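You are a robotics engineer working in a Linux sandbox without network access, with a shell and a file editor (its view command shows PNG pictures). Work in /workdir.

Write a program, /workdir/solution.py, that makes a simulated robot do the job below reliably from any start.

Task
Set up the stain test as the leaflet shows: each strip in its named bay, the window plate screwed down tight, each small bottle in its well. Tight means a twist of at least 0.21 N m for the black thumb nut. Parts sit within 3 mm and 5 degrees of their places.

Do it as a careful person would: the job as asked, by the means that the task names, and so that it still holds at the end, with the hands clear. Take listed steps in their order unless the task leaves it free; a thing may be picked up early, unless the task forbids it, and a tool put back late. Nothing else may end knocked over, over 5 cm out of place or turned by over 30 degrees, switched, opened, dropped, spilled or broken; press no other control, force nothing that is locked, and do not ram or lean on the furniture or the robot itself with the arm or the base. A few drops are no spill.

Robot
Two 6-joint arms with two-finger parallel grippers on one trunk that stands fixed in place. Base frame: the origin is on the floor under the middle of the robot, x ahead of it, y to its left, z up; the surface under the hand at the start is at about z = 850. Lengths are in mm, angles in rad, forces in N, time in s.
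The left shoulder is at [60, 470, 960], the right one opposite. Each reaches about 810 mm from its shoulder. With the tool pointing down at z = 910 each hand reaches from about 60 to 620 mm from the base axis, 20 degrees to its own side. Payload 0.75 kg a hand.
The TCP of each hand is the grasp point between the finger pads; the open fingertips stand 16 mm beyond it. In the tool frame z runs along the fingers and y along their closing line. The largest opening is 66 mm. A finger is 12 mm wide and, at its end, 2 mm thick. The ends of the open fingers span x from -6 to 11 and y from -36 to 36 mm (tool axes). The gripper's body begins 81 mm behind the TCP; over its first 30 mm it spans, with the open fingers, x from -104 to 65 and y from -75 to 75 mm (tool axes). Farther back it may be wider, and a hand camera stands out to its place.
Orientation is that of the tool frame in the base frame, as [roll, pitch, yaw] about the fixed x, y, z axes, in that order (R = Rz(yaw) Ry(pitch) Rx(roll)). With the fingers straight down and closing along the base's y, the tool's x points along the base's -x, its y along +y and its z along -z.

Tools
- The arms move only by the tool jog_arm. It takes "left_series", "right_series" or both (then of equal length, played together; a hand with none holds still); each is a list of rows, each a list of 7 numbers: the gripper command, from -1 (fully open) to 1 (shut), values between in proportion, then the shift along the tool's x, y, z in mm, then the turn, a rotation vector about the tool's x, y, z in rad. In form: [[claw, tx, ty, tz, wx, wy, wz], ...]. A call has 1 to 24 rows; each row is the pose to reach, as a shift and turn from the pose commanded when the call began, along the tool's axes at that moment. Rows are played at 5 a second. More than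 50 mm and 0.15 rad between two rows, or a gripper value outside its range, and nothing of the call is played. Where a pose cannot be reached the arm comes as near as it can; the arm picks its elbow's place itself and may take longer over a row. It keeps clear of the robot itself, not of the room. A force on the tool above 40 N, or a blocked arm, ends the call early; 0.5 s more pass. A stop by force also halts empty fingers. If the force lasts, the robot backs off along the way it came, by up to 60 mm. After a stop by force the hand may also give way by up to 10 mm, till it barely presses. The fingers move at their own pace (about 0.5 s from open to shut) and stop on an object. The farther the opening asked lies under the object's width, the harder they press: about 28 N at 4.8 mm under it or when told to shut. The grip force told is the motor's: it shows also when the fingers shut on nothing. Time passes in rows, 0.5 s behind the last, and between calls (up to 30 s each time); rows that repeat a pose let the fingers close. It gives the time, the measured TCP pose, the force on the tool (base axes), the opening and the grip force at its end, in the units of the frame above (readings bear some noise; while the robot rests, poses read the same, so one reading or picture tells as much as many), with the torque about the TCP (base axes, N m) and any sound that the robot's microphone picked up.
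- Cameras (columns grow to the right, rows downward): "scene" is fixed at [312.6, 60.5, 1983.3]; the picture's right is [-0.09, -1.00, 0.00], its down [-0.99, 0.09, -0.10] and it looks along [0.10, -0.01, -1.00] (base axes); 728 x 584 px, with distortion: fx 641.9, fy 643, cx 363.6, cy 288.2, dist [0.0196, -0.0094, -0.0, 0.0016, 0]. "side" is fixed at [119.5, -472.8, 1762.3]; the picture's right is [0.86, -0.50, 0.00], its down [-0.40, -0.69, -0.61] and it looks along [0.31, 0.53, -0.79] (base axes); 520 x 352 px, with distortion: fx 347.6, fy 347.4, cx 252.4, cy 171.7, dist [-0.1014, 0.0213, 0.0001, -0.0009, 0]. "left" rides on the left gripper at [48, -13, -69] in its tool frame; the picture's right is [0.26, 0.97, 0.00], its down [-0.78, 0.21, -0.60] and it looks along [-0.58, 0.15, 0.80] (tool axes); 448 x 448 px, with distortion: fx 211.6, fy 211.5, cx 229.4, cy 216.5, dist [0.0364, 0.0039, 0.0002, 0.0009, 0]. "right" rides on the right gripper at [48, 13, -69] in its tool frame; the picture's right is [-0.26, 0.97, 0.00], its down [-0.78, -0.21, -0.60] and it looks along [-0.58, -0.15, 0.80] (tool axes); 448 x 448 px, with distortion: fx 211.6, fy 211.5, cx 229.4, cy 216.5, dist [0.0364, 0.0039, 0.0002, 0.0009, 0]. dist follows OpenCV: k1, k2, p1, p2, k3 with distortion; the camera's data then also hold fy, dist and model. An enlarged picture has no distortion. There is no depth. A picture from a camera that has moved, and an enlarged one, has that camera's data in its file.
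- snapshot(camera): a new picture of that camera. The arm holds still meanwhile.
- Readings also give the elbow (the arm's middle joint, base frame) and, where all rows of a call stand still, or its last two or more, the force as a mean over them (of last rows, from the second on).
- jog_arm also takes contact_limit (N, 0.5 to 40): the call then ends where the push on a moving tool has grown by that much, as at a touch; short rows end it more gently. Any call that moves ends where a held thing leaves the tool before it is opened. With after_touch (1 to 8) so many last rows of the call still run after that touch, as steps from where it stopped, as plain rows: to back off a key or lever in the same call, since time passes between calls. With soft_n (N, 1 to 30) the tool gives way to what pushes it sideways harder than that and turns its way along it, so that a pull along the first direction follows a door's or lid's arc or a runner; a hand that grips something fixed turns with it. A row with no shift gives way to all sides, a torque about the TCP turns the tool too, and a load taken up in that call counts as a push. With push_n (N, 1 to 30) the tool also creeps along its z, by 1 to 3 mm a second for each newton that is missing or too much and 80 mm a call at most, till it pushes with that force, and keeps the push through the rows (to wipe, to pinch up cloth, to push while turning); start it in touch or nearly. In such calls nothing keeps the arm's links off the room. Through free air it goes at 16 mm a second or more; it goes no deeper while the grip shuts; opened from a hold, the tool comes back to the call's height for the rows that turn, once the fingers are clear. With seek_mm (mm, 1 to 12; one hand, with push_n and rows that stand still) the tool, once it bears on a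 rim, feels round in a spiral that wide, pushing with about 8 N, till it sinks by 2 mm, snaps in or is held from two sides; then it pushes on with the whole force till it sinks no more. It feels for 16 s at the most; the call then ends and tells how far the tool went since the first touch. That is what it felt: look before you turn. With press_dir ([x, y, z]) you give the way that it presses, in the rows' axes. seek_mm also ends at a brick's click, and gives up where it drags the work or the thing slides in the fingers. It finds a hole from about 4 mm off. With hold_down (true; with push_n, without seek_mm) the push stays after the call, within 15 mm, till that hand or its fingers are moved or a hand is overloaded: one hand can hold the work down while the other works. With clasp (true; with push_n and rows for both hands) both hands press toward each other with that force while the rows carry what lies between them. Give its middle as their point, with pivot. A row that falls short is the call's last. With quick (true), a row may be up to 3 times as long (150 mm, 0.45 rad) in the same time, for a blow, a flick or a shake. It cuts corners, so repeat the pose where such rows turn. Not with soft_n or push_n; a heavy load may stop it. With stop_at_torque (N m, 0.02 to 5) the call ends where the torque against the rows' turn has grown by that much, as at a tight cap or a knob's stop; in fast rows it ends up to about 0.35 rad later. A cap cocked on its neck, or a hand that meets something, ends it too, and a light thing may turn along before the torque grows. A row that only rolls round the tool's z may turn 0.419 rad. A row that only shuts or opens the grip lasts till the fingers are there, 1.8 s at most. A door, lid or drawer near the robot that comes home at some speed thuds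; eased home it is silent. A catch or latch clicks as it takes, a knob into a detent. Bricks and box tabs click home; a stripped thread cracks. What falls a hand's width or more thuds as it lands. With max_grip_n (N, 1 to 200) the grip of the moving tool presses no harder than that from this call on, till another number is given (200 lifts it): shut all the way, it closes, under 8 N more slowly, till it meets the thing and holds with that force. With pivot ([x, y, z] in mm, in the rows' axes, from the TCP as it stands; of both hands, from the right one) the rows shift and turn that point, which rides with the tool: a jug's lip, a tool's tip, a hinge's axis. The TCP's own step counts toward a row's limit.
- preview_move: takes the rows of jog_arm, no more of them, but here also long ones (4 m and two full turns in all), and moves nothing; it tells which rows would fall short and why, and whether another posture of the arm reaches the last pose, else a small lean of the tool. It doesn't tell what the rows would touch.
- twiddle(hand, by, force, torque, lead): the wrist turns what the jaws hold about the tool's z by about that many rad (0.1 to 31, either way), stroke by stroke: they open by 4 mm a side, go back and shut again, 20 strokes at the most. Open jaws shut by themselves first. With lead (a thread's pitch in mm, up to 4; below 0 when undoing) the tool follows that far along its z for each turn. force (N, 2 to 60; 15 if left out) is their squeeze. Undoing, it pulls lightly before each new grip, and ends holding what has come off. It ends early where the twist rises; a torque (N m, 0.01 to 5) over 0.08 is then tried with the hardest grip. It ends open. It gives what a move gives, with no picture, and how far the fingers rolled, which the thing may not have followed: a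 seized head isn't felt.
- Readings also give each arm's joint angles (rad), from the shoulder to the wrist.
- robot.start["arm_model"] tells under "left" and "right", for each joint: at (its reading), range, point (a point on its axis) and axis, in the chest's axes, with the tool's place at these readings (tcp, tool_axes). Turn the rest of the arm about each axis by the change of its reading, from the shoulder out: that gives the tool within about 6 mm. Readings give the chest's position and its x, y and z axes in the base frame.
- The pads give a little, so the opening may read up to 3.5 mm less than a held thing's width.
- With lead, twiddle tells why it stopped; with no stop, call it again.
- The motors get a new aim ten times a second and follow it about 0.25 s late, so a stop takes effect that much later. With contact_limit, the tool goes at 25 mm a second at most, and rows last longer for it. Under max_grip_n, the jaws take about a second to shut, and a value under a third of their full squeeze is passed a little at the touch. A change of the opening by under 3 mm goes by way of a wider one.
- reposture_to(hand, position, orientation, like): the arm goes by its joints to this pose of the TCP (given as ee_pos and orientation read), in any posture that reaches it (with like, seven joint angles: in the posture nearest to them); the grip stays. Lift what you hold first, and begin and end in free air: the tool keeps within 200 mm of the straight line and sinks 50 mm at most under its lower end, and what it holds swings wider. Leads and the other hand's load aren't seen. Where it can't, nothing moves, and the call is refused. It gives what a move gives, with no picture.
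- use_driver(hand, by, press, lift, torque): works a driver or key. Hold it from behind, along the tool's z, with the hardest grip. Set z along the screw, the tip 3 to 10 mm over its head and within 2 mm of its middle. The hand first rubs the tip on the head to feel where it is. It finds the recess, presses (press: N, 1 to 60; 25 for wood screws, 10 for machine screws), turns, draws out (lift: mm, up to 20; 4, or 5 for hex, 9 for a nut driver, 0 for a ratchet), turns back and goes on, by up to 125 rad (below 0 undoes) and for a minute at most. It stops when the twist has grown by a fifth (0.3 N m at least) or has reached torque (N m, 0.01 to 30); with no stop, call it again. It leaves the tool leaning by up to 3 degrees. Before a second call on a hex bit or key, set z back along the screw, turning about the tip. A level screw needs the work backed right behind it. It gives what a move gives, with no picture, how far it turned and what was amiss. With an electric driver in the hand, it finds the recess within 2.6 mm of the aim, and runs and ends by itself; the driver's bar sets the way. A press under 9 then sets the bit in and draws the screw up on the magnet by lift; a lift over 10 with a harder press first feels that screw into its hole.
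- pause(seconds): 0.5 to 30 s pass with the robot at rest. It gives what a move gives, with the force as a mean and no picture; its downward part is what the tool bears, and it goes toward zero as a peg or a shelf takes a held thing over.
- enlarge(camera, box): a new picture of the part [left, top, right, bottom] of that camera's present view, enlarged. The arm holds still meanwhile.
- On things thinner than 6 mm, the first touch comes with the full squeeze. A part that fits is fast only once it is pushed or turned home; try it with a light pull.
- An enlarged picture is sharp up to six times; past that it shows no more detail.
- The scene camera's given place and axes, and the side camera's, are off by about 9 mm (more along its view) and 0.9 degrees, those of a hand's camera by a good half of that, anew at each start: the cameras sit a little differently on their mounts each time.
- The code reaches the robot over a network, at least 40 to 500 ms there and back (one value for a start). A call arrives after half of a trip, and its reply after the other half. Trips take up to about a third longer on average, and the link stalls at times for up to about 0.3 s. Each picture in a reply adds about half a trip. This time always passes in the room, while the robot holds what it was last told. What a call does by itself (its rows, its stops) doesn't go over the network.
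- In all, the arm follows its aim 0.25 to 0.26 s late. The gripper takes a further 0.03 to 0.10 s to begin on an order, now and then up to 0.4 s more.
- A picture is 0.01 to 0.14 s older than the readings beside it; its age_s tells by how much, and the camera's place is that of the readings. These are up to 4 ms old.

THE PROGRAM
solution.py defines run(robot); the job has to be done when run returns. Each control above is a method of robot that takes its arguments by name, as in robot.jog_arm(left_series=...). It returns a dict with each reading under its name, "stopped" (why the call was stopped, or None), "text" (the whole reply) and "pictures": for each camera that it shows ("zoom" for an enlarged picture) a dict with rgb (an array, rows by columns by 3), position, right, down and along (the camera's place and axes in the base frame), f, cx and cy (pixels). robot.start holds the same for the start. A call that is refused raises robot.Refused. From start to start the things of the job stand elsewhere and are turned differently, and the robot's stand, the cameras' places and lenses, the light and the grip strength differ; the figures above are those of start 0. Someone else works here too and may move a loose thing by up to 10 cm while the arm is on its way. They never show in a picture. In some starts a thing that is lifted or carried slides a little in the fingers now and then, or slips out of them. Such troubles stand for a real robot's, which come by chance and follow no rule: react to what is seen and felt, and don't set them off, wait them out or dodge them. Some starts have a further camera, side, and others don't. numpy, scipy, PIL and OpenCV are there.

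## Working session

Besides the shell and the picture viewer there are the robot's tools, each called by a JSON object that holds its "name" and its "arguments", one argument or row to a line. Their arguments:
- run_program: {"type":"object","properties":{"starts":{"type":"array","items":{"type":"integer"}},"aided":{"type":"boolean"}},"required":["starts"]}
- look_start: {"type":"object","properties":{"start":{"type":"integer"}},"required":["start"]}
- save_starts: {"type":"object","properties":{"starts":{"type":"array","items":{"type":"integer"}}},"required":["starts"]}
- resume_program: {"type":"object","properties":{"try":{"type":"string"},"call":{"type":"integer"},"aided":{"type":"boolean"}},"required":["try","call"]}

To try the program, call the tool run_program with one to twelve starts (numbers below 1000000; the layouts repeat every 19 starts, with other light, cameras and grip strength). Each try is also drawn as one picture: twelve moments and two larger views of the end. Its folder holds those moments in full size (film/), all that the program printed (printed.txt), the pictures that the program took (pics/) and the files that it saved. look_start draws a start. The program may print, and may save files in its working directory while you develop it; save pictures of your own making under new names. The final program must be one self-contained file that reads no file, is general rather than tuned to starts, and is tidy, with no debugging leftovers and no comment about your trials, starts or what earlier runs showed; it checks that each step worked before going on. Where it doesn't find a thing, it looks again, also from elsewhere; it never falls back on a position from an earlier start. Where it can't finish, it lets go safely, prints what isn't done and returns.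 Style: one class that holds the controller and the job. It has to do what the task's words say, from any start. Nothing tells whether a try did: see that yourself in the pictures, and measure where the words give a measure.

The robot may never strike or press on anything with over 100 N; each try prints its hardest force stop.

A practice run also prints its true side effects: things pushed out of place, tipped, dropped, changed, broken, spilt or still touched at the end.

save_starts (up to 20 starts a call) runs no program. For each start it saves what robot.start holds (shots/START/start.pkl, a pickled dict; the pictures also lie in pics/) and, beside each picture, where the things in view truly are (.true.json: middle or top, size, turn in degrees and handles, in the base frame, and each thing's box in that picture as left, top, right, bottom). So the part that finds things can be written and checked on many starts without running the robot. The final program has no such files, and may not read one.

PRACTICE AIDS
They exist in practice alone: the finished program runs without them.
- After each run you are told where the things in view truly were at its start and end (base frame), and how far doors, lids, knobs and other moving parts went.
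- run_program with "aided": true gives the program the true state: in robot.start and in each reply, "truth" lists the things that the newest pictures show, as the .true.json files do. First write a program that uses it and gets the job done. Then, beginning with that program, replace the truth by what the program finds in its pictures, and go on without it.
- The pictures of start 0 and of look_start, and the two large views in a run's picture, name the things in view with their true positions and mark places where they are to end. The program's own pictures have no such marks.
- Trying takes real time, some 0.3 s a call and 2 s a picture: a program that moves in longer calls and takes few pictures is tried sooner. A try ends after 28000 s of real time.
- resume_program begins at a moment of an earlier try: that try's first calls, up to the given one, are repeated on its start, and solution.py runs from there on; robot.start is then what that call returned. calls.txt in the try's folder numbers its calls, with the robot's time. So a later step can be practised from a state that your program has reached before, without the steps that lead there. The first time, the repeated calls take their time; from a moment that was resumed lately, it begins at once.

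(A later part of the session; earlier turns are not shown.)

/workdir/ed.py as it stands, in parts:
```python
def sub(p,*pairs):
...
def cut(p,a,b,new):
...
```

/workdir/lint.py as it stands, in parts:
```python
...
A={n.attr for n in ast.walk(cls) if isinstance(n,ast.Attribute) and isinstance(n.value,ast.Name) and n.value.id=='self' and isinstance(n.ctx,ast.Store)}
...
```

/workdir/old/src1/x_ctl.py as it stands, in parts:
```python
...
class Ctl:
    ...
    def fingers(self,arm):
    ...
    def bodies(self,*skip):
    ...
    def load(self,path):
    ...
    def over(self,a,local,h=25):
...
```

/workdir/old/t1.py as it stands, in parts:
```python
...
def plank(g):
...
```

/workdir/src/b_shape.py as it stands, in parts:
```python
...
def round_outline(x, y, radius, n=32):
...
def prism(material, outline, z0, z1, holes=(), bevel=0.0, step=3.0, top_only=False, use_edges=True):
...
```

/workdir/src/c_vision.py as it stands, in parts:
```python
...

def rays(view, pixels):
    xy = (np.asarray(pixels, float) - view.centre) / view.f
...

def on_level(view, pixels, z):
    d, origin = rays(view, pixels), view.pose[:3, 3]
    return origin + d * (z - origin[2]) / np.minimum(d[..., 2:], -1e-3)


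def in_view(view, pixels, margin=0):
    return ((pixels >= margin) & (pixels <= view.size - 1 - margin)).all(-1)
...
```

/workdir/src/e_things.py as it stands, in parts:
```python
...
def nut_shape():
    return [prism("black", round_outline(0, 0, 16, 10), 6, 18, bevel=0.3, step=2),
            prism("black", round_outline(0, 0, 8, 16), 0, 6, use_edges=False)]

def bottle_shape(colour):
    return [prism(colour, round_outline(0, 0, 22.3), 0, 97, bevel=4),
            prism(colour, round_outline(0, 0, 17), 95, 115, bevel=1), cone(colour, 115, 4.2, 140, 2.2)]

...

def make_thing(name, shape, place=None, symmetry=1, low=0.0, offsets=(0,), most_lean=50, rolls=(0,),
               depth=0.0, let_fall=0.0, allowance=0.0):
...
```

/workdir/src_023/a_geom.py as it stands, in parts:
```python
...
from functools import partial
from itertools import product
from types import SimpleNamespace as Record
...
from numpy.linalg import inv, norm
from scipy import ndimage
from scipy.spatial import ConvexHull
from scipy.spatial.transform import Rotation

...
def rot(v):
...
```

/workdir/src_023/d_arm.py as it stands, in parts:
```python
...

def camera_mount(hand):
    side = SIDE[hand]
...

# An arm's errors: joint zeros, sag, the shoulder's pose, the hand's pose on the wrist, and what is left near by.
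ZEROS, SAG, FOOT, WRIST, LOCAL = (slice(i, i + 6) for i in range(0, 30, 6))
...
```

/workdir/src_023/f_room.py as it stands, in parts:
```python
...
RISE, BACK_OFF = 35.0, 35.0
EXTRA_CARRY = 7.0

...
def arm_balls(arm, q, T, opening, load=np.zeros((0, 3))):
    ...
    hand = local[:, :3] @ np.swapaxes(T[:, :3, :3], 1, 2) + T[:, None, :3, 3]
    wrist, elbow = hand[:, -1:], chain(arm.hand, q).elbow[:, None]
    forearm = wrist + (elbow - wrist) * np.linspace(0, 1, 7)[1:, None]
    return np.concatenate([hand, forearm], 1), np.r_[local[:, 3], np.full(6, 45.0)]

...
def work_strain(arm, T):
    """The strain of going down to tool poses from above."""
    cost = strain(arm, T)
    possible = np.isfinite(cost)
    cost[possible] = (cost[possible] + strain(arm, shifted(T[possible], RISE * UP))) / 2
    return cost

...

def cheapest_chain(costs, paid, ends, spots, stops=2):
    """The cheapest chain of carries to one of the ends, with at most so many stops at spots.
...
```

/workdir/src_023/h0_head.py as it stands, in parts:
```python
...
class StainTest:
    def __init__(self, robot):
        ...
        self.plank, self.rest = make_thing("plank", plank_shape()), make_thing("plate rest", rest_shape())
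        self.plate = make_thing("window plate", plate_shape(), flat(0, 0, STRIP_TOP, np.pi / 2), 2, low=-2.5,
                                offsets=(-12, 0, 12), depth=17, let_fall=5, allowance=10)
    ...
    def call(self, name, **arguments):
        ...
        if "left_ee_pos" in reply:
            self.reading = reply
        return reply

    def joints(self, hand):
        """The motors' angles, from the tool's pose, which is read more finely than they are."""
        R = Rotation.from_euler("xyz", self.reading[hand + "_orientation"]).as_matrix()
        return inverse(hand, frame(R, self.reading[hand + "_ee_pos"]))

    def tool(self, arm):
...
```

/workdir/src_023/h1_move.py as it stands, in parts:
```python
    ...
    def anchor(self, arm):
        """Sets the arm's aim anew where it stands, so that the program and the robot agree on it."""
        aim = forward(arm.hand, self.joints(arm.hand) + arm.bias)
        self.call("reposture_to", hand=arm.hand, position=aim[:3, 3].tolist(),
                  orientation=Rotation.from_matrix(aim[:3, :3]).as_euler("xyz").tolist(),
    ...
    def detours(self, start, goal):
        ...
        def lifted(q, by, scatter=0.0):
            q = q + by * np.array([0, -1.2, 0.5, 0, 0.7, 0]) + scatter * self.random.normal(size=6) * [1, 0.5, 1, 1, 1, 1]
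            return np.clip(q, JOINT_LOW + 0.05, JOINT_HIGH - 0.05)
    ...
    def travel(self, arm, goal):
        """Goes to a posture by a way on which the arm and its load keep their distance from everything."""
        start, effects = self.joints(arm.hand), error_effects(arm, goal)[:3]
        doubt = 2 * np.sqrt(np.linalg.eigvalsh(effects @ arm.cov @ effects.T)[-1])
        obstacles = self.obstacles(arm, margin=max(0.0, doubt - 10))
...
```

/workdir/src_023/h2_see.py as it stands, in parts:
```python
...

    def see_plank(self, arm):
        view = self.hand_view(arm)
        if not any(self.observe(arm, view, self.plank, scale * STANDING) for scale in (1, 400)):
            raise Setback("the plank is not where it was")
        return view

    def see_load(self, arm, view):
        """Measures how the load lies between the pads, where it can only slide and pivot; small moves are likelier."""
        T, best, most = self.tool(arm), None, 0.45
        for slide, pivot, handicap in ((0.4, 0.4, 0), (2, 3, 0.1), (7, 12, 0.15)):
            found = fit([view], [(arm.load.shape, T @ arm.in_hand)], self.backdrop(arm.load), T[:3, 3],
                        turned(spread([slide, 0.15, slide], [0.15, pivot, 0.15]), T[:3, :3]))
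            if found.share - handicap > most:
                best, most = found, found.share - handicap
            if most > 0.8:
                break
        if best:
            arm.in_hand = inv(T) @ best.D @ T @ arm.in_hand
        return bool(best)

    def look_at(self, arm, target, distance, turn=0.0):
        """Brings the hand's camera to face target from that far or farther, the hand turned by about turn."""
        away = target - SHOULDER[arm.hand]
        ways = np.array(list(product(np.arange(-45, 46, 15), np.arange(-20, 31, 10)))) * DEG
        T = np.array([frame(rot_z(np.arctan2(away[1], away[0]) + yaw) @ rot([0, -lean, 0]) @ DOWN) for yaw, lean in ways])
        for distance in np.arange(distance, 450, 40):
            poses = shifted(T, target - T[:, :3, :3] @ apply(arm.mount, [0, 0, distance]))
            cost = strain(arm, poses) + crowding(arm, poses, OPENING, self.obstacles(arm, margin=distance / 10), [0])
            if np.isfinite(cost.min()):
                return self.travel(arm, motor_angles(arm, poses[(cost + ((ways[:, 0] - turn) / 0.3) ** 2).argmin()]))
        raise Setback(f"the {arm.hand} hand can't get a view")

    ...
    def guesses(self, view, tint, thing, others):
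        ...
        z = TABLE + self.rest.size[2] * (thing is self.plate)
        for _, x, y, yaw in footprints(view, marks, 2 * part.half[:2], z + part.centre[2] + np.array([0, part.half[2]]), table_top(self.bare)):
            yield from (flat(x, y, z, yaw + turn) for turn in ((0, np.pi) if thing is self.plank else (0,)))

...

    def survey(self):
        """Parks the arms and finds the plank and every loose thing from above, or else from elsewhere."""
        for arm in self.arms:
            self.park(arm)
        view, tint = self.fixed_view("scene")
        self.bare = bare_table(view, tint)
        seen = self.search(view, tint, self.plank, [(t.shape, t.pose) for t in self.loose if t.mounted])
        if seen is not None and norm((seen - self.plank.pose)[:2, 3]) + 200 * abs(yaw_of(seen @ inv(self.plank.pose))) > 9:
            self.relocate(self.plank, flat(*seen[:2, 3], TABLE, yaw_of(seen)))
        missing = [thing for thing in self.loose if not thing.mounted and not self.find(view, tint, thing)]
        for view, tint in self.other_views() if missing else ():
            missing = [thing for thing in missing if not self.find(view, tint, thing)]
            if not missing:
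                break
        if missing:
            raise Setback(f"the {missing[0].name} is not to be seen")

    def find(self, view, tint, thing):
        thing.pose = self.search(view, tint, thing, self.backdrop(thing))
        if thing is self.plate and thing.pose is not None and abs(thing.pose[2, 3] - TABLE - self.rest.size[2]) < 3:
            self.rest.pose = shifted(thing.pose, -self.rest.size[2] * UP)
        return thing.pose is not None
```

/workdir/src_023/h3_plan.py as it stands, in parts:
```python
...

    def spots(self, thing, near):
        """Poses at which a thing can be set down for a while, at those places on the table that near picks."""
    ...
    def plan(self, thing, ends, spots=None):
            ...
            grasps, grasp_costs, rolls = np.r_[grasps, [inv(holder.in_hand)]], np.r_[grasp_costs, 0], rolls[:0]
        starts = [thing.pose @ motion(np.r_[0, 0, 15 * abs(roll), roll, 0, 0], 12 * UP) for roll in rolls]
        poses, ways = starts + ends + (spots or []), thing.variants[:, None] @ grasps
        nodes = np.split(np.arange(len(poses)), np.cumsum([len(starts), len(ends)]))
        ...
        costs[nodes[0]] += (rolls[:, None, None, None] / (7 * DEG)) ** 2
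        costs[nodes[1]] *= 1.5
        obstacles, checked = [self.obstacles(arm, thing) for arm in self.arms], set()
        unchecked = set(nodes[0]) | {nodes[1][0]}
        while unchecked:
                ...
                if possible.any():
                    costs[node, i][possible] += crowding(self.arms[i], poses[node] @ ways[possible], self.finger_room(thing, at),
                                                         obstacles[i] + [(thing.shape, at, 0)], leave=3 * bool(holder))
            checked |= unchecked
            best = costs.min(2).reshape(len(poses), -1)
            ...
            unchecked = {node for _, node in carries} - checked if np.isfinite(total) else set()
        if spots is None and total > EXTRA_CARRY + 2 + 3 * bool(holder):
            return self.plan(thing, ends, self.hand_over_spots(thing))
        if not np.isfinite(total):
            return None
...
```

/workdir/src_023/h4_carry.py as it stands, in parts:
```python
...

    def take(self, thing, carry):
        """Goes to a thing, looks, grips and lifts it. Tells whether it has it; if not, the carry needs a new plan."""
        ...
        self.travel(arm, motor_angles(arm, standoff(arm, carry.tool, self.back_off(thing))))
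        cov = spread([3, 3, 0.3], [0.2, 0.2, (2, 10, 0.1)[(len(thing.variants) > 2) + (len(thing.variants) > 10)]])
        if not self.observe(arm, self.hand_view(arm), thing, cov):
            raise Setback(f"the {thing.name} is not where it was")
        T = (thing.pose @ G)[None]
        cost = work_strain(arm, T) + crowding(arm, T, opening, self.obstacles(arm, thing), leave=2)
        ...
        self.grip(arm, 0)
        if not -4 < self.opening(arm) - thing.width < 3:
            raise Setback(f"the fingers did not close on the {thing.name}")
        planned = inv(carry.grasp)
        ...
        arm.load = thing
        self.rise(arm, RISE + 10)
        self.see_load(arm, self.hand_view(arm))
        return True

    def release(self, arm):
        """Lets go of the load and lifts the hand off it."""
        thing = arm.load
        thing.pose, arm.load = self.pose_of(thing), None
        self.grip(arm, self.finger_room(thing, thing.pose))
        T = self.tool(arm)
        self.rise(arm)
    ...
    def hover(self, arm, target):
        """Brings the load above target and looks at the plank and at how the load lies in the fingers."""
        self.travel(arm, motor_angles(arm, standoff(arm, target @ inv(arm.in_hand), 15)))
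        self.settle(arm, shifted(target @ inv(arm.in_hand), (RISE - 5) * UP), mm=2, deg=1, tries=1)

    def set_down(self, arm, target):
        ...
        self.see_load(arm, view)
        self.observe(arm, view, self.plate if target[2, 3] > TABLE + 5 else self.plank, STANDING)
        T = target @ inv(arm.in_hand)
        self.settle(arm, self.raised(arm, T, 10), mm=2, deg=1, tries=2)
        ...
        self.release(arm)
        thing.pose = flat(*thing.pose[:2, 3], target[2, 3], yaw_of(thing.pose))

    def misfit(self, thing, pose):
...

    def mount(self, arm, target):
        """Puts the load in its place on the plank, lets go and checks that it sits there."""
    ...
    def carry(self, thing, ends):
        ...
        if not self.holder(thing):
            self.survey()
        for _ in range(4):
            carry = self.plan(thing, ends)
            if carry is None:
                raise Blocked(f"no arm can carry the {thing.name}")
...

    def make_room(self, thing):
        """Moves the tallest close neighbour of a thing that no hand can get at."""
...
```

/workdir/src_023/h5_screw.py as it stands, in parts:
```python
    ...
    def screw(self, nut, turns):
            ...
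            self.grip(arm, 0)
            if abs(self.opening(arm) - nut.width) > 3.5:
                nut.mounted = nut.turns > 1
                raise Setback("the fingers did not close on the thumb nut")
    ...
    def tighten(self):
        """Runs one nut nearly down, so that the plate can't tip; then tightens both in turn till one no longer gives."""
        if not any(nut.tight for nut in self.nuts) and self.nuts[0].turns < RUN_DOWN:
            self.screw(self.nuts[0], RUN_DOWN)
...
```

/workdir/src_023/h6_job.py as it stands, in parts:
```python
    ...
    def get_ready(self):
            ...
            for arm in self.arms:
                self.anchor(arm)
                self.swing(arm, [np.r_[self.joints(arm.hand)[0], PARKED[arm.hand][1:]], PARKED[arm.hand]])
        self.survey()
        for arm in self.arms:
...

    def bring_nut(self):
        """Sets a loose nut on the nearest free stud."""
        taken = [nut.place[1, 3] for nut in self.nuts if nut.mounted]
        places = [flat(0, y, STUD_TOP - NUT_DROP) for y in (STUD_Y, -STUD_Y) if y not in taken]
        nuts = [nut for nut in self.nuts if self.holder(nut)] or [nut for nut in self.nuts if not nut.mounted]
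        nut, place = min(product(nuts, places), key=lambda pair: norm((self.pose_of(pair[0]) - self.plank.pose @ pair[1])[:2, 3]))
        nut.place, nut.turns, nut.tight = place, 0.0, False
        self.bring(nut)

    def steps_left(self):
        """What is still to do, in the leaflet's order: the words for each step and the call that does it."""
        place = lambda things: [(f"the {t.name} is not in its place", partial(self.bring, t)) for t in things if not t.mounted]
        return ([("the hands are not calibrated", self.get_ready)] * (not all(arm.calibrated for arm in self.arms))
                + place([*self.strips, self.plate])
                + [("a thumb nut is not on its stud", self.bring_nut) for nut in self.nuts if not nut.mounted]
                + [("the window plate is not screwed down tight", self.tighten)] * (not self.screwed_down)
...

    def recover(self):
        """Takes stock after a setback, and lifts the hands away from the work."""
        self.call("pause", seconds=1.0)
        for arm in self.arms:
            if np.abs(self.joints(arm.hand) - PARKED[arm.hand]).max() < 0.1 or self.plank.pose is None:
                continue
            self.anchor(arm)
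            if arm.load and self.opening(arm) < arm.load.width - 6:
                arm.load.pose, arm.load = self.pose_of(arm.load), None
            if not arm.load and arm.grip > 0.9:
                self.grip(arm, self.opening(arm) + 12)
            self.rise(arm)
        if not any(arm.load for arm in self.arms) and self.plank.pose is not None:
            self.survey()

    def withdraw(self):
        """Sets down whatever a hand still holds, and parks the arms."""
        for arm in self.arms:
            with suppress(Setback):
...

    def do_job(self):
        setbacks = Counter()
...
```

View /workdir/v/a.png

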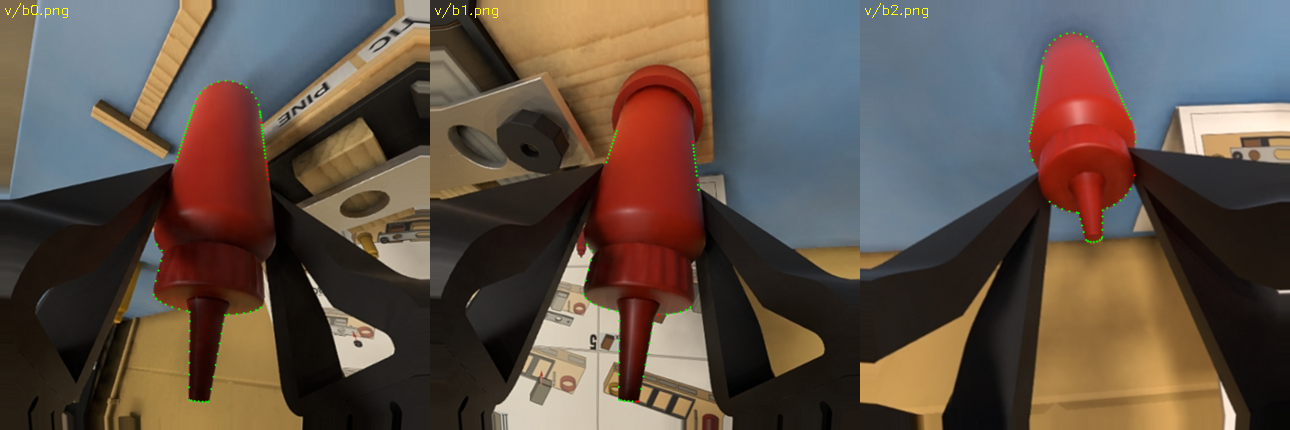

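```bash
cd /workdir && . ./env.sh && python - <<'EOF'
from ed import *
sub('a_geom.py','from scipy import ndimage\n','from scipy import ndimage\nfrom scipy.optimize import linprog\n')
sub('c_vision.py','''def on_level(view, pixels, z):
    d, origin = rays(view, pixels), view.pose[:3, 3]
    return origin + d * (z - origin[2]) / np.minimum(d[..., 2:], -1e-3)


''','')
cut('c_vision.py','def rays(','def in_view','')
cut('d_arm.py','def camera_mount','# An arm\'s errors','')
sub('e_things.py','''    return [prism(colour, round_outline(0, 0, 22.3), 0, 97, bevel=4),
            prism(colour, round_outline(0, 0, 17), 95, 115, bevel=1), cone(colour, 115, 4.2, 140, 2.2)]''',
'''    return [prism(colour, round_outline(0, 0, 22.2), 0, 99.2, bevel=2.6),
            prism(colour, round_outline(0, 0, 17.2), 97, 117.6, bevel=1), cone(colour, 117.6, 5.8, 140, 2.45)]''',
'''            prism("black", round_outline(0, 0, 8, 16), 0, 6, use_edges=False)]''','''            prism("black", round_outline(0, 0, 8, 16), 0, 6)]''')
cut('e_things.py','def make_thing(',None,'''def grasps_round(centres, past, sides=(0,)):
    """Grasps from all round, with the fingertips so far past a centre; sides turn their closing line about x."""
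    return [frame(rot([side * DEG, 0, 0]) @ rot([0, lean * DEG, 0]) @ DOWN, centre) @ flat(-4.8, 0, past - 16)
            for centre, side, lean in product(centres, sides, range(0, 360, 15))]


def bulk(part):
    """Points that fill a part."""
    axes = [np.linspace(-half, half, 2 * int(half / 5) + 3) for half in part.half]
    points = part.centre + np.stack(np.meshgrid(*axes), -1).reshape(-1, 3)
    return points[(points @ part.planes[:, :3].T + part.planes[:, 3]).max(1) < 0.1]


def make_thing(name, shape, place=None, symmetry=1, falls=(), grasps=(), spares=(), rolls=(0,), ledges=(), let_fall=0.0):
    """A thing that looks the same in symmetry turns about its z, and that may also lie turned by falls (degrees).

    Its grasps are given by lean, offset and height; spares are for when none of them will do. On the way into its
    place on the plank it may catch on ledges of the given heights. It is let go let_fall above that place."""
    corners, centre = np.vstack([part.corners for part in shape]), shape[0].centre
    rests = [rot(np.multiply(turn, DEG)) for turn in [(0, 0, 0), *falls]]
    grasps = [(lean * DEG, offset, low) for lean, offset, low in grasps]
    return Record(name=name, shape=shape, material=MATERIALS[shape[0].material], corners=corners, centre=centre,
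                  size=np.ptp(corners, axis=0), bulk=np.vstack([bulk(part) for part in shape]),
                  outline=np.vstack([part.edges[::3, :3] for part in shape] + [corners[::3]]),
                  variants=np.array([flat(0, 0, 0, 2 * np.pi * i / symmetry) for i in range(symmetry)]),
                  rests=[frame(R, np.r_[-(R @ centre)[:2], -(corners @ R[2]).min()]) for R in rests],
                  grasps=np.array([grasp(*way) for way in grasps]), spares=np.reshape(spares, (-1, 4, 4)),
                  grasp_costs=np.array([(offset / 14) ** 2 + 0.3 * (lean < 0) for lean, offset, _ in grasps]),
                  rolls=np.multiply(rolls, DEG), place=place, ledges=ledges, let_fall=let_fall,
                  pose=None, doubtful=False, mounted=False, attempts=0, turns=0.0, tight=False)


def make_strip(material):
    return make_thing(f"{material} strip", strip_shape(material), flat(0, BAYS[material], PLANK_TOP), 2,
                      falls=[(90, 0, 0), (0, 90, 0)], grasps=product(range(-35, 51, 5), range(-28, 29, 14), [9]),
                      spares=grasps_round([(x, 0, 12.5) for x in (-25, 0, 25)], 3, (0, 90)),
                      rolls=(0, -8, 8, -15, 15), ledges=[5])


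def make_plate():
    return make_thing("window plate", plate_shape(), flat(0, 0, STRIP_TOP, np.pi / 2), 2,
                      grasps=product(range(-35, 51, 5), (-12, 0, 12), [-2.5]),
                      spares=[grasp(lean * DEG, 0, 2.5) for lean in range(-35, 51, 5)], ledges=[22, 9], let_fall=5)


def make_nut():
    return make_thing("thumb nut", nut_shape(), None, 10, falls=[(90, 0, 0), (180, 0, 0)],
                      grasps=product(range(-35, 46, 5), [0], [5]), spares=grasps_round([(0, 0, 10)], 2.5), ledges=[NUT_DROP])


def make_bottle(sauce, colour):
    return make_thing(f"{sauce} bottle", bottle_shape(colour), flat(*WELLS[colour], PLANK_TOP), 24, falls=[(0, 90, 0)],
                      grasps=product(range(-35, 71, 5), [0], [58]), spares=grasps_round([(0, 0, 62)], 7), ledges=[16])


def caught_poses(thing):
    """How a thing may lie against its place when it is caught on a ledge, all round or on one side."""
    for height in thing.ledges:
        yield flat(0, 0, height)
        for x, y in ((1, 0), (-1, 0), (0, 1), (0, -1)):
            yield frame(rot([y * height / thing.size[1], x * height / thing.size[0], 0]), height / 2 * UP)


def fallen(thing, pose, bodies):
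    """The pose in which a thing, coming down from above pose, lies on the table or on bodies."""
    points, centre = apply(pose, thing.bulk), apply(pose, thing.centre)
    sky = centre + 1e5 * UP
    floor = np.maximum(sky[2] - cast(bodies, sky, unit(points - sky))[0], TABLE)
    lifts = np.c_[np.ones(len(points)), (points - centre)[:, 1], (centre - points)[:, 0]]
    rise, *tilt = linprog([1, 0, 0], -lifts, points[:, 2] - floor, bounds=[(None, None), (-0.6, 0.6), (-0.6, 0.6)]).x
    return motion(np.r_[0, 0, rise, np.arctan(tilt), 0], centre) @ pose


def bench(plank_pose, leaflet_y):
    """What stands round the work, as shapes and poses: the leaflet, the wall, and the eight-sided panel on its easel."""
    panel = block([-20, -378, -157], [40, 378, 157])
    return ([(block([0, -220, -100], [350, 220, 0]), plank_pose @ frame(rot([0, -54 * DEG, 0]), [88, leaflet_y, 0])),
             (block([295, -1500, 0], [500, 1500, 1000]), plank_pose), (block([-150, 700, 0], [300, 1100, 700]), plank_pose)]
            + [(panel, plank_pose @ frame(rot([turn * DEG, 0, 0]), [-145, 870, 365])) for turn in (-45, 0, 45)])
''')
sub('f_room.py','''    wrist, elbow = hand[:, -1:], chain(arm.hand, q).elbow[:, None]
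    forearm = wrist + (elbow - wrist) * np.linspace(0, 1, 7)[1:, None]
    return np.concatenate([hand, forearm], 1), np.r_[local[:, 3], np.full(6, 45.0)]''',
'''    wrist, shoulder = hand[:, -1:], SHOULDER[arm.hand]
    elbow = apply(motion(arm.errors[FOOT], shoulder), chain(arm.hand, q + arm.errors[ZEROS]).elbow)[:, None]
    links = [wrist + (elbow - wrist) * np.linspace(0, 1, 7)[1:, None], 0.8 * elbow + 0.2 * shoulder]
    return np.concatenate([hand, *links], 1), np.r_[local[:, 3], 40, 36, 36, 40, 52, 60, 58]''',
'''    cost = strain(arm, T)
    possible = np.isfinite(cost)
    cost[possible] = (cost[possible] + strain(arm, shifted(T[possible], RISE * UP))) / 2
    return cost''','''    cost, possible = np.full(T.shape[:-2], np.inf), (T[..., 2, 2] < -0.25) & (np.abs(T[..., 2, 1]) < 0.6)
    cost[possible] = strain(arm, T[possible])
    possible = np.isfinite(cost)
    cost[possible] = (cost[possible] + strain(arm, shifted(T[possible], RISE * UP))) / 2
    return cost''','def cheapest_chain(costs, paid, ends, spots, stops=2):','def cheapest_chain(costs, paid, ends, spots, stops=3):')
cut('h0_head.py','        self.plate = make_thing(','        self.random','''        self.plate, self.nuts = make_plate(), [make_nut(), make_nut()]
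        self.strips = [make_strip(material) for material in BAYS]
        self.bottles = [make_bottle("ketchup", "red"), make_bottle("mustard", "yellow")]
        self.loose = [self.plate, *self.bottles, *self.strips, *self.nuts]
        self.bench, self.bare, self.last_sight, self.camera_fixes, self.screwed_down = [], None, None, {}, False
''')
sub('h0_head.py','''            self.reading = reply
        return reply
''','''            self.reading = reply
        for arm in self.arms:
            if arm.load and self.opening(arm) < 3:
                thing, arm.load = arm.load, None
                thing.pose, thing.doubtful = None, True
                raise Setback(f"the {thing.name} has slipped out of the fingers")
        return reply
''')
sub('h1_move.py','''        self.call("reposture_to", hand=arm.hand, position=aim[:3, 3].tolist(),''','''        self.call("reposture_to", hand=arm.hand, position=aim[:3, 3].tolist(),''',
'''        start, effects = self.joints(arm.hand), error_effects(arm, goal)[:3]
''','''        self.anchor(arm)
        start, effects = self.joints(arm.hand), error_effects(arm, goal)[:3]
''','''        aim = forward(arm.hand, self.joints(arm.hand) + arm.bias)
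''','''        aim = forward(arm.hand, np.maximum(self.joints(arm.hand) + arm.bias, JOINT_LOW - 0.1))
''')
# seeing
cut('h2_see.py','    def see_plank(','    def look_at(','''    def see_plank(self, arm):
        """Takes a picture from the hand and fits the plank in it, unless little of the plank is in sight."""
        view = self.hand_view(arm)
        view.sight = len(outline_samples(view, [(self.plank.shape, self.plank.pose)], self.backdrop(self.plank)).points)
        if not self.observe(arm, view, self.plank, STANDING) and view.sight > 40:
            if not self.observe(arm, view, self.plank, 400 * STANDING):
                raise Setback("the plank is not where it was")
        return view

    def see_load(self, arm, view):
        """Measures how the load lies between the pads, where it can only slide and pivot; small moves are likelier."""
        thing, T, best, most = arm.load, self.tool(arm), None, 0.45
        pose, pads = T @ arm.in_hand, apply(T, [4.8, 0, 8])
        guesses = [(0, 0, 0.4, 0), (0, 0, 2, 0.08), (0, 0, 7, 0.15)]
        guesses += [(slide, 0, 4, 0.15) for slide in np.arange(9, apply(pose, thing.corners)[:, 2].max() - pads[2], 9)]
        guesses += [(0, pivot * side, 5, 0.2) for pivot in (15, 30, 45, 60) for side in (1, -1)]
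        for slide, pivot, mm, handicap in guesses:
            if most > min(0.8, 0.95 - handicap):
                break
            guess = motion(np.r_[-slide * UP, pivot * DEG * T[:3, 1]], pads) @ pose
            found = fit([view], [(thing.shape, guess)], self.backdrop(thing), pads,
                        turned(spread([mm, 0.25, mm], [0.25, 1.6 * mm, 0.15]), T[:3, :3]), tries=2)
            if found.share - handicap > most:
                best, most = found.D @ guess, found.share - handicap
        if best is not None:
            arm.in_hand = inv(T) @ best
        return best is not None

''')
sub('h2_see.py','''        away = target - SHOULDER[arm.hand]
''','''        away, arm.grip = target - SHOULDER[arm.hand], grip_for(OPENING)
''','''        for _, x, y, yaw in footprints(view, marks, 2 * part.half[:2], z + part.centre[2] + np.array([0, part.half[2]]), table_top(self.bare)):
''','''        heights = z + part.centre[2] + np.array([0, part.half[2]])
        for _, x, y, yaw in footprints(view, marks, 2 * part.half[:2], heights, table_top(self.bare)):
''')
cut('h2_see.py','    def survey(',None,'''    def survey(self):
        """Parks the arms, and finds the plank and every thing that can still move."""
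        for arm in self.arms:
            self.park(arm)
        view, tint = self.fixed_view("scene")
        self.bare = bare_table(view, tint)
        seen = self.search(view, tint, self.plank, [(t.shape, t.pose) for t in self.loose if t.mounted])
        if seen is not None and norm((seen - self.plank.pose)[:2, 3]) + 200 * abs(yaw_of(seen @ inv(self.plank.pose))) > 9:
            self.relocate(self.plank, flat(*seen[:2, 3], TABLE, yaw_of(seen)))
        for thing in self.loose:
            if not thing.mounted and not thing.doubtful:
                self.find(view, tint, thing)
        if not all(arm.calibrated for arm in self.arms):
            return
        for thing in sorted(self.loose, key=lambda thing: thing.mounted):
            if thing.doubtful or (thing.mounted and not self.stays_put(view, thing)):
                self.track_down(thing, view, tint)
        self.last_sight = view

    def find(self, view, tint, thing):
        """Finds a thing where it was, or standing elsewhere on the table."""
        thing.pose = self.search(view, tint, thing, self.backdrop(thing))
        thing.doubtful = thing.pose is None
        if thing is self.plate and not thing.doubtful and abs(thing.pose[2, 3] - TABLE - self.rest.size[2]) < 1:
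            self.rest.pose = shifted(thing.pose, -self.rest.size[2] * UP)

    def stays_put(self, view, thing):
        """Whether a mounted thing is held in its place, or else is still seen there."""
        held = [(self.strips, self.plate.mounted), ([self.plate], any(nut.mounted for nut in self.nuts)), (self.nuts, thing.turns > 1)]
        return (any(fast and any(thing is t for t in things) for things, fast in held)
                or fit([view], [(thing.shape, thing.pose)], self.backdrop(thing), thing.pose[:3, 3], spread([2, 2, 0.1], 0.5)).share > 0.4)

    def lying_guesses(self, view, marks, thing):
        """Poses in which a thing may have come to lie where a view shows marks, the best marked first."""
        others, guesses = [(t.shape, t.pose) for t in self.known(thing)], []
        for rest in thing.rests:
            size, height = np.ptp(apply(rest, thing.shape[0].corners), axis=0), TABLE + apply(rest, thing.centre)[2]
            for score, x, y, yaw in footprints(view, marks, size[:2], [height, height + size[2] / 2], table_top(self.bare)):
                sight = (view.pose[:3, 3] - [x, y, height]) / (view.pose[2, 3] - height)
                for turn, level in product(np.arange(0, 360, 180 if size.max() > 40 else 45) * DEG, (None, 0, 60)):
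                    pose = lying = flat(x, y, TABLE, yaw + turn) @ rest
                    for _ in range(0 if level is None else 2):
                        lying = fallen(thing, shifted(pose, level * sight), others)
                        level = apply(lying, thing.centre)[2] - height
                    if not any(alike(thing, lying, other) for _, other in guesses):
                        guesses.append((score, lying))
        return [pose for _, pose in sorted(guesses, key=lambda guess: -guess[0])]

    def look_round(self, target):
        """Two pictures of a place from different sides, by the nearer hand that can get them."""
        views = []
        for arm in sorted(self.arms, key=lambda arm: norm(SHOULDER[arm.hand] - target)):
            for turn in (0.7, -0.7)[len(views):]:
                with suppress(Blocked):
                    self.look_at(arm, target, 190, turn)
                    views.append(self.see_plank(arm))
                    views[-1].fingers = finger_shape(self.opening(arm)), self.tool(arm)
            self.park(arm)
        return views

    def inspect(self, thing, guesses):
        """The pose, among guesses at one place or near the best of them, that the hand's pictures bear out, or None."""
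        views = self.look_round(apply(guesses[0], thing.centre))
        others = self.backdrop(thing) + [view.fingers for view in views]

        def judged(pose, cov, handicap):
            found = fit(views, [(thing.shape, pose)], others, apply(pose, thing.centre), cov, tries=2)
            return found.share * min(1, found.count / 50) - handicap, found.D @ pose

        if not views:
            return None
        ranked = sorted((judged(pose, spread([6, 6, 1], [0.7, 0.7, 10]), 0) for pose in guesses), key=lambda r: -r[0])
        most, best = ranked[0]
        for i in range(40):
            if most > 0.85 or (most > 0.72 and i >= 8):
                break
            pose = best if i % 2 else ranked[i // 2 % min(4, len(ranked))][1]
            shake = self.random.normal(size=6) * [3, 3, 6, 0.2, 0.2, 0.1] * (i >= 8)
            most, best = max((most, best), judged(motion(shake, apply(pose, thing.centre)) @ pose, spread(7, 10), 0.06),
                             key=lambda r: r[0])
        return best if most > 0.62 else None

    def track_down(self, thing, view, tint):
        """Finds a thing that may lie anywhere and anyhow: by its colour on the table, by what has changed elsewhere."""
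        last, thing.pose, thing.mounted, thing.doubtful = thing.pose, None, False, True
        changes = np.abs(view.smooth - (self.last_sight or view).smooth).max(-1)
        changes, elsewhere = np.clip(changes / 16 - 0.5, 0, 1).astype(np.float32), self.other_views()
        while view:
            marks = np.where(covered(view, self.backdrop()), changes, marks_of(tint, thing.material))
            guesses = self.lying_guesses(view, marks, thing) + [last] * (last is not None)
            while guesses:
                near = [norm(apply(pose - guesses[0], thing.centre)) < 45 for pose in guesses]
                thing.pose = self.inspect(thing, list(compress(guesses, near)))
                if thing.pose is not None:
                    thing.doubtful = False
                    return self.note_seat(thing, thing.pose)
                guesses = list(compress(guesses, np.logical_not(near)))
            (view, tint), changes, last = next(elsewhere, (None, None)), np.float32(0), None
        raise Setback(f"the {thing.name} is not to be seen")

''')
sub('h2_see.py','raise Setback(f"the {arm.hand} hand can\'t get a view")','raise Blocked(f"the {arm.hand} hand can\'t get a view")')
sub('a_geom.py','from itertools import product','from itertools import compress, product')
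sub('e_things.py','def fallen(','''def alike(thing, A, B):
    """Whether a thing looks nearly the same at two poses."""
    return (norm(apply(A - B, thing.centre)) < 4
            and np.einsum("ij,nij->n", A[:3, :3], (B @ thing.variants)[:, :3, :3]).max() > 1 + 2 * np.cos(9 * DEG))


def fallen(''')
# planning
cut('h3_plan.py','    def spots(','        starts = [','''    def spots(self, thing, near, rest=np.eye(4)):
        """Poses at which a thing can be set down for a while, at those places on the table that near picks."""
        cells = TABLE_GRID[::7, ::7][self.bare[::7, ::7] > thing.size[1] / 2 + 8]
        yaws = np.arange(0, 360, 30) if tilt_of(rest) else np.arange(24 // len(thing.variants)) * 15
        poses = np.reshape([flat(x, y, TABLE, yaw * DEG) @ rest for x, y in cells[near(cells)] for yaw in yaws], (-1, 4, 4))
        points = thing.outline @ np.swapaxes(poses[:, :2, :3], 1, 2) + poses[:, None, :2, 3]
        room = ndimage.map_coordinates(self.bare, np.moveaxis((points - TABLE_GRID[0, 0]) / CELL, -1, 0), order=0)
        return list(poses[room.min(1) > 12])

    def hand_over_spots(self, thing):
        """Where both arms may reach a thing: on the table, or for a strip also on the plate while that waits."""
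        spots = self.spots(thing, lambda cells: np.max([norm(cells - at[:2], axis=1) for at in SHOULDER.values()], 0) < 760)
        plate = self.plate.pose
        if thing.material in BAYS and not self.plate.mounted and tilt_of(plate) < 2 * DEG:
            spots += [plate @ flat(x, 0, self.plate.size[2]) for x in range(-75, 76, 15)]
        return spots

    def turning_spots(self, thing):
        """Open places well within an arm's reach, where a thing can be set down in any way that it can lie."""
        def open_and_handy(cells):
            room = np.minimum(ndimage.map_coordinates(self.bare, (cells - TABLE_GRID[0, 0]).T / CELL, order=0), 110)
            merits = [room - np.abs(norm(cells - at[:2], axis=1) - 440) / 2 for at in SHOULDER.values()]
            return np.concatenate([np.argsort(-merit)[:20:4] for merit in merits])

        return [spot for rest in thing.rests for spot in self.spots(thing, open_and_handy, rest)]

    def finger_room(self, thing, pose):
        """How wide the fingers open for a thing at a pose: on the plank there is little room."""
        return min(OPENING, thing.size[1] + (10 if apply(pose, thing.corners)[:, 2].min() > TABLE + 30 else 22))

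    def plan(self, thing, ends):
        """The next carry of a thing toward one of the ends, or None.

        A hard carry is weighed against chains of carries in which the thing is handed over, or even turned over."""
        carry = self.first_carry(thing, ends, [], thing.spares[:0])
        if not carry or carry.total > EXTRA_CARRY + 2 + 3 * bool(self.holder(thing)):
            spots = self.hand_over_spots(thing)
            carry = self.first_carry(thing, ends, spots, thing.spares[:0])
            if not carry or carry.total > 4 * EXTRA_CARRY:
                carry = self.first_carry(thing, ends, spots + self.turning_spots(thing), thing.spares)
        return carry

    def first_carry(self, thing, ends, spots, spares):
        """The first carry of the cheapest chain to one of the ends, with stops at spots, or None.

        The room round a spot is worked out only once the spot is part of the cheapest chain."""
        holder, rolls = self.holder(thing), thing.rolls
        grasps, grasp_costs = np.r_[thing.grasps, spares], np.r_[thing.grasp_costs, np.full(len(spares), 2.5)]
        if holder:
            grasps, grasp_costs, rolls = np.r_[grasps, [inv(holder.in_hand)]], np.r_[grasp_costs, 0], rolls[:0]
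''')
sub('h3_plan.py','starts + ends + (spots or [])','starts + ends + spots','''        costs[nodes[1]] *= 1.5
''','''        costs[nodes[1]] *= 1.5
        costs += USUAL_CROWDING
''','''                    costs[node, i][possible] += crowding(self.arms[i], poses[node] @ ways[possible], self.finger_room(thing, at),
                                                         obstacles[i] + [(thing.shape, at, 0)], leave=3 * bool(holder))
''','''                    cost = crowding(self.arms[i], poses[node] @ ways[possible], self.finger_room(thing, at),
                                    obstacles[i] + [(thing.shape, at, 0)], leave=3 * bool(holder))
                    costs[node, i][possible] += cost - USUAL_CROWDING
''','''        if spots is None and total > EXTRA_CARRY + 2 + 3 * bool(holder):
            return self.plan(thing, ends, self.hand_over_spots(thing))
''','')
sub('f_room.py','EXTRA_CARRY = 7.0','EXTRA_CARRY, USUAL_CROWDING = 7.0, 0.7')
# carrying
sub('h4_carry.py','''        cov = spread([3, 3, 0.3], [0.2, 0.2, (2, 10, 0.1)[(len(thing.variants) > 2) + (len(thing.variants) > 10)]])
        if not self.observe(arm, self.hand_view(arm), thing, cov):
            raise Setback(f"the {thing.name} is not where it was")
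''','''        self.see_target(arm, thing)
''','''        if not self.observe(arm, self.hand_view(arm), thing, cov):
            raise Setback(f"the {thing.name} has gone from between the fingers")
''','''        self.see_target(arm, thing)
''','''        if not -4 < self.opening(arm) - thing.width < 3:
''','''        if not -4 < self.opening(arm) - np.ptp(thing.corners @ carry.grasp[:3, 1]) < 3:
            thing.doubtful = True
''','''        self.rise(arm, RISE + 10)
        self.see_load(arm, self.hand_view(arm))
        return True
''','''        lifted = lambda: (apply(self.pose_of(thing), thing.corners) - apply(thing.pose, thing.corners))[:, 2].min()
        for _ in range(2):
            if lifted() < RISE - 5:
                self.rise(arm, RISE + 10 - max(0, lifted()))
                self.see_load(arm, self.hand_view(arm))
        return True
''','''    def take(self''','''    def see_target(self, arm, thing):
        """Looks from the hand at the thing that it is about to take."""
        heading = {10: 10, 24: 0.1}.get(len(thing.variants), 2) if tilt_of(thing.pose) < 20 * DEG else 3
        if not self.observe(arm, self.hand_view(arm), thing, spread([3, 3, 0.3], [0.2, 0.2, heading])):
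            thing.doubtful = True
            raise Setback(f"the {thing.name} is not where it was")

    def take(self''','''        thing = arm.load
        thing.pose, arm.load = self.pose_of(thing), None
''','''        thing = arm.load
        self.send(arm, [forward(arm.hand, self.joints(arm.hand) + arm.bias)])
        thing.pose, arm.load = self.pose_of(thing), None
''','''        """Brings the load above target and looks at the plank and at how the load lies in the fingers."""
        self.travel(arm, motor_angles(arm, standoff(arm, target @ inv(arm.in_hand), 15)))
''','''        """Brings the load above target, and looks before the last stretch whether it has slid in the fingers."""
        self.travel(arm, motor_angles(arm, standoff(arm, target @ inv(arm.in_hand), self.back_off(arm.load) - 20)))
        self.see_load(arm, self.hand_view(arm))
''','''        self.observe(arm, view, self.plate if target[2, 3] > TABLE + 5 else self.plank, STANDING)
''','''        on_plate = apply(target, thing.corners)[:, 2].min() > TABLE + 5 and thing is not self.plate
        self.observe(arm, view, self.plate if on_plate else self.plank, STANDING)
''','''        thing.pose = flat(*thing.pose[:2, 3], target[2, 3], yaw_of(thing.pose))
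''','''        thing.pose = motion(gap(target, thing.pose) * [1, 1, 0, 0, 0, 1], target[:3, 3]) @ target
''')
cut('h4_carry.py','    def mount(','    def make_room','''    def shuffle(self, arm, target):
        """Slides the load to and fro across target, bearing down, so that it drops off any ledge."""
        T = target @ inv(arm.in_hand)
        strokes = [shifted(T, 2.5 * side * np.array([x, y, 0])) for x, y in ((1, 1), (1, -1), (1, 0), (0, 1)) for side in (1, -1)]
        self.line(arm, *strokes, T, push=-3 * UP, step=2, hold=2)

    def mount(self, arm, target):
        """Puts the load in its place on the plank, lets go and checks that it sits there."""
        thing, turn = arm.load, inv(self.plank.pose) @ target
        self.hover(arm, target)
        view = self.see_plank(arm)
        if view.sight < 50 and thing is self.plate:
            self.settle(arm, shifted(self.tool(arm), -40 * self.plank.pose[:3, 0]), tries=0)
            view = self.see_plank(arm)
            self.settle(arm, shifted(self.tool(arm), 40 * self.plank.pose[:3, 0]), tries=0)
            view = self.see_plank(arm)
        for _ in range(4):
            self.see_load(arm, view)
            target, thing.attempts = self.plank.pose @ turn, thing.attempts + 1
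            if thing.material in BAYS:
                self.seat_strip(arm, target, *((-1, 1), (1, 1), (-1, -1), (1, -1))[thing.attempts % 4])
            else:
                self.lower_into(arm, target, thing.ledges[0] - thing.let_fall)
            if thing is self.plate:
                self.shuffle(arm, target)
            self.see_load(arm, self.see_plank(arm))
            aside, above = self.misfit(thing, self.pose_of(thing))
            if aside < 5 and above < 0.47 * thing.ledges[0]:
                break
            self.rise(arm, thing.ledges[0] + 12)
            view = self.see_plank(arm)
        else:
            raise Setback(f"the {thing.name} does not go into its place")
        self.release(arm)
        self.check_seat(arm, thing)

    def seated(self, thing, pose):
        """A thing's pose in its place on the plank, turned as in pose."""
        place = self.plank.pose @ thing.place
        return place @ flat(0, 0, 0, yaw_of(inv(place) @ pose))

    def note_seat(self, thing, pose):
        """Takes pose for a thing's, and notes whether it sits in its place there."""
        aside, above = self.misfit(thing, pose) if thing.place is not None else (np.inf, np.inf)
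        thing.mounted = aside < 3 and above < max(2.5, 0.4 * thing.ledges[-1]) and tilt_of(pose) < 8 * DEG
        thing.pose = self.seated(thing, pose) if thing.mounted else pose

    def check_seat(self, arm, thing):
        """Looks whether a thing sits in its place or is caught on a ledge, by those of its edges that stay in sight."""
        view, shape = self.see_plank(arm), upper_part(thing.shape, min(thing.ledges[0] + 1, thing.size[2] / 2))
        seat, best, most = self.seated(thing, thing.pose), None, 0.5
        guesses = [(seat, 0.6, 0)] + [(seat @ lift, 0.6, 0.04) for lift in caught_poses(thing)] + [(seat, 5, 0.15)]
        for pose, mm, handicap in guesses:
            found = fit([view], [(shape, pose)], self.backdrop(thing), pose[:3, 3], spread([mm, mm, mm / 2], [mm / 3, mm / 3, mm]), 1)
            if found.share - handicap > most:
                best, most = found.D @ pose, found.share - handicap
        if best is None:
            thing.doubtful = True
            raise Setback(f"the {thing.name} is not seen in its place")
        self.note_seat(thing, best)

    def carry(self, thing, ends):
        """Takes a thing, unless a hand has it, and gives the carry that brings it nearer to one of the ends."""
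        for _ in range(4):
            carry = self.plan(thing, ends)
            if carry is None:
                raise Blocked(f"no arm can carry the {thing.name}")
            if self.holder(thing):
                return carry
            for arm in self.arms:
                if arm is not carry.arm:
                    self.park(arm)
            self.take(thing, carry)
        raise Setback(f"the {thing.name} could not be taken")

    def bring(self, thing):
        """Brings a thing to its place on the plank."""
        for _ in range(9):
            if not self.holder(thing):
                self.clear_hands()
                self.survey()
            if thing.mounted:
                return
            try:
                carry = self.carry(thing, [shifted(self.plank.pose @ thing.place, thing.let_fall * UP)])
            except Blocked:
                self.make_room(thing)
                continue
            if carry.last:
                self.mount(carry.arm, carry.target)
            else:
                self.set_down(carry.arm, carry.target)
        raise Setback(f"the {thing.name} does not sit in its place")

    def clear_hands(self):
        """Sets down whatever a hand holds: near by on the table, or where it came from."""
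        for arm in self.arms:
            if arm.load:
                spots = self.spots(arm.load, lambda cells: norm(cells - self.tool(arm)[:2, 3], axis=1) < 250)
                self.set_down(arm, self.carry(arm.load, [arm.load.pose] + spots[::len(spots) // 200 + 1]).target)

''')
sub('h5_screw.py','abs(self.opening(arm) - nut.width) > 3.5:\n                nut.mounted = nut.turns > 1','abs(self.opening(arm) - nut.size[1]) > 3.5:\n                nut.mounted = nut.turns > 1')
cut('h6_job.py','    def bring_nut(','    def steps_left','''    def bring_nut(self):
        """Sets a loose nut on the nearest free stud."""
        nuts = [nut for nut in self.nuts if self.holder(nut)]
        if not nuts:
            self.clear_hands()
            self.survey()
            nuts = [nut for nut in self.nuts if not nut.mounted]
        taken = [nut.place[1, 3] for nut in self.nuts if nut.mounted]
        places = [flat(0, y, STUD_TOP - NUT_DROP) for y in (STUD_Y, -STUD_Y) if y not in taken]
        way = lambda pair: norm((self.pose_of(pair[0]) - self.plank.pose @ pair[1])[:2, 3])
        for nut, place in sorted(product(nuts, places), key=way)[:1]:
            nut.place, nut.turns, nut.tight = place, 0.0, False
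            self.bring(nut)

''')
cut('h6_job.py','    def recover(','    def do_job','''    def recover(self):
        """Takes stock after a setback, and lifts the hands away from the work."""
        with suppress(Setback):
            self.call("pause", seconds=1.0)
        for arm in self.arms:
            if np.abs(self.joints(arm.hand) - PARKED[arm.hand]).max() > 0.1 and self.plank.pose is not None:
                self.anchor(arm)
                if not arm.load and arm.grip > 0.9:
                    self.grip(arm, self.opening(arm) + 12)
                self.rise(arm)

    def withdraw(self):
        """Sets down whatever a hand still holds, and parks the arms."""
        for step in (self.clear_hands, self.clear_hands, *(partial(self.park, arm) for arm in self.arms)):
            with suppress(Setback):
                step()

''')
sub('h5_screw.py','''        if not any(nut.tight for nut in self.nuts) and self.nuts[0].turns''','''        self.survey()
        if not all(nut.mounted for nut in self.nuts):
            return
        if not any(nut.tight for nut in self.nuts) and self.nuts[0].turns''')
EOF
python lint.py | grep -v 'unused local'; grep -n 'width\b' src/h*.py | grep -v gripper_width
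```

```text
unused globals []
undefined attrs set() unused set()
1867 lines; long: [(197, 130), (291, 123), (346, 121), (360, 123), (578, 121), (615, 123), (638, 121), (672, 125), (705, 121), (708, 124), (823, 122), (866, 126), (1032, 123), (1094, 126), (1103, 122), (1123, 122), (1216, 122), (1295, 124), (1312, 123), (1333, 135), (1335, 139), (1342, 124), (1411, 124), (1418, 124), (1525, 123), (1594, 130), (1644, 134), (1771, 122), (1779, 121), (1823, 127)]
```

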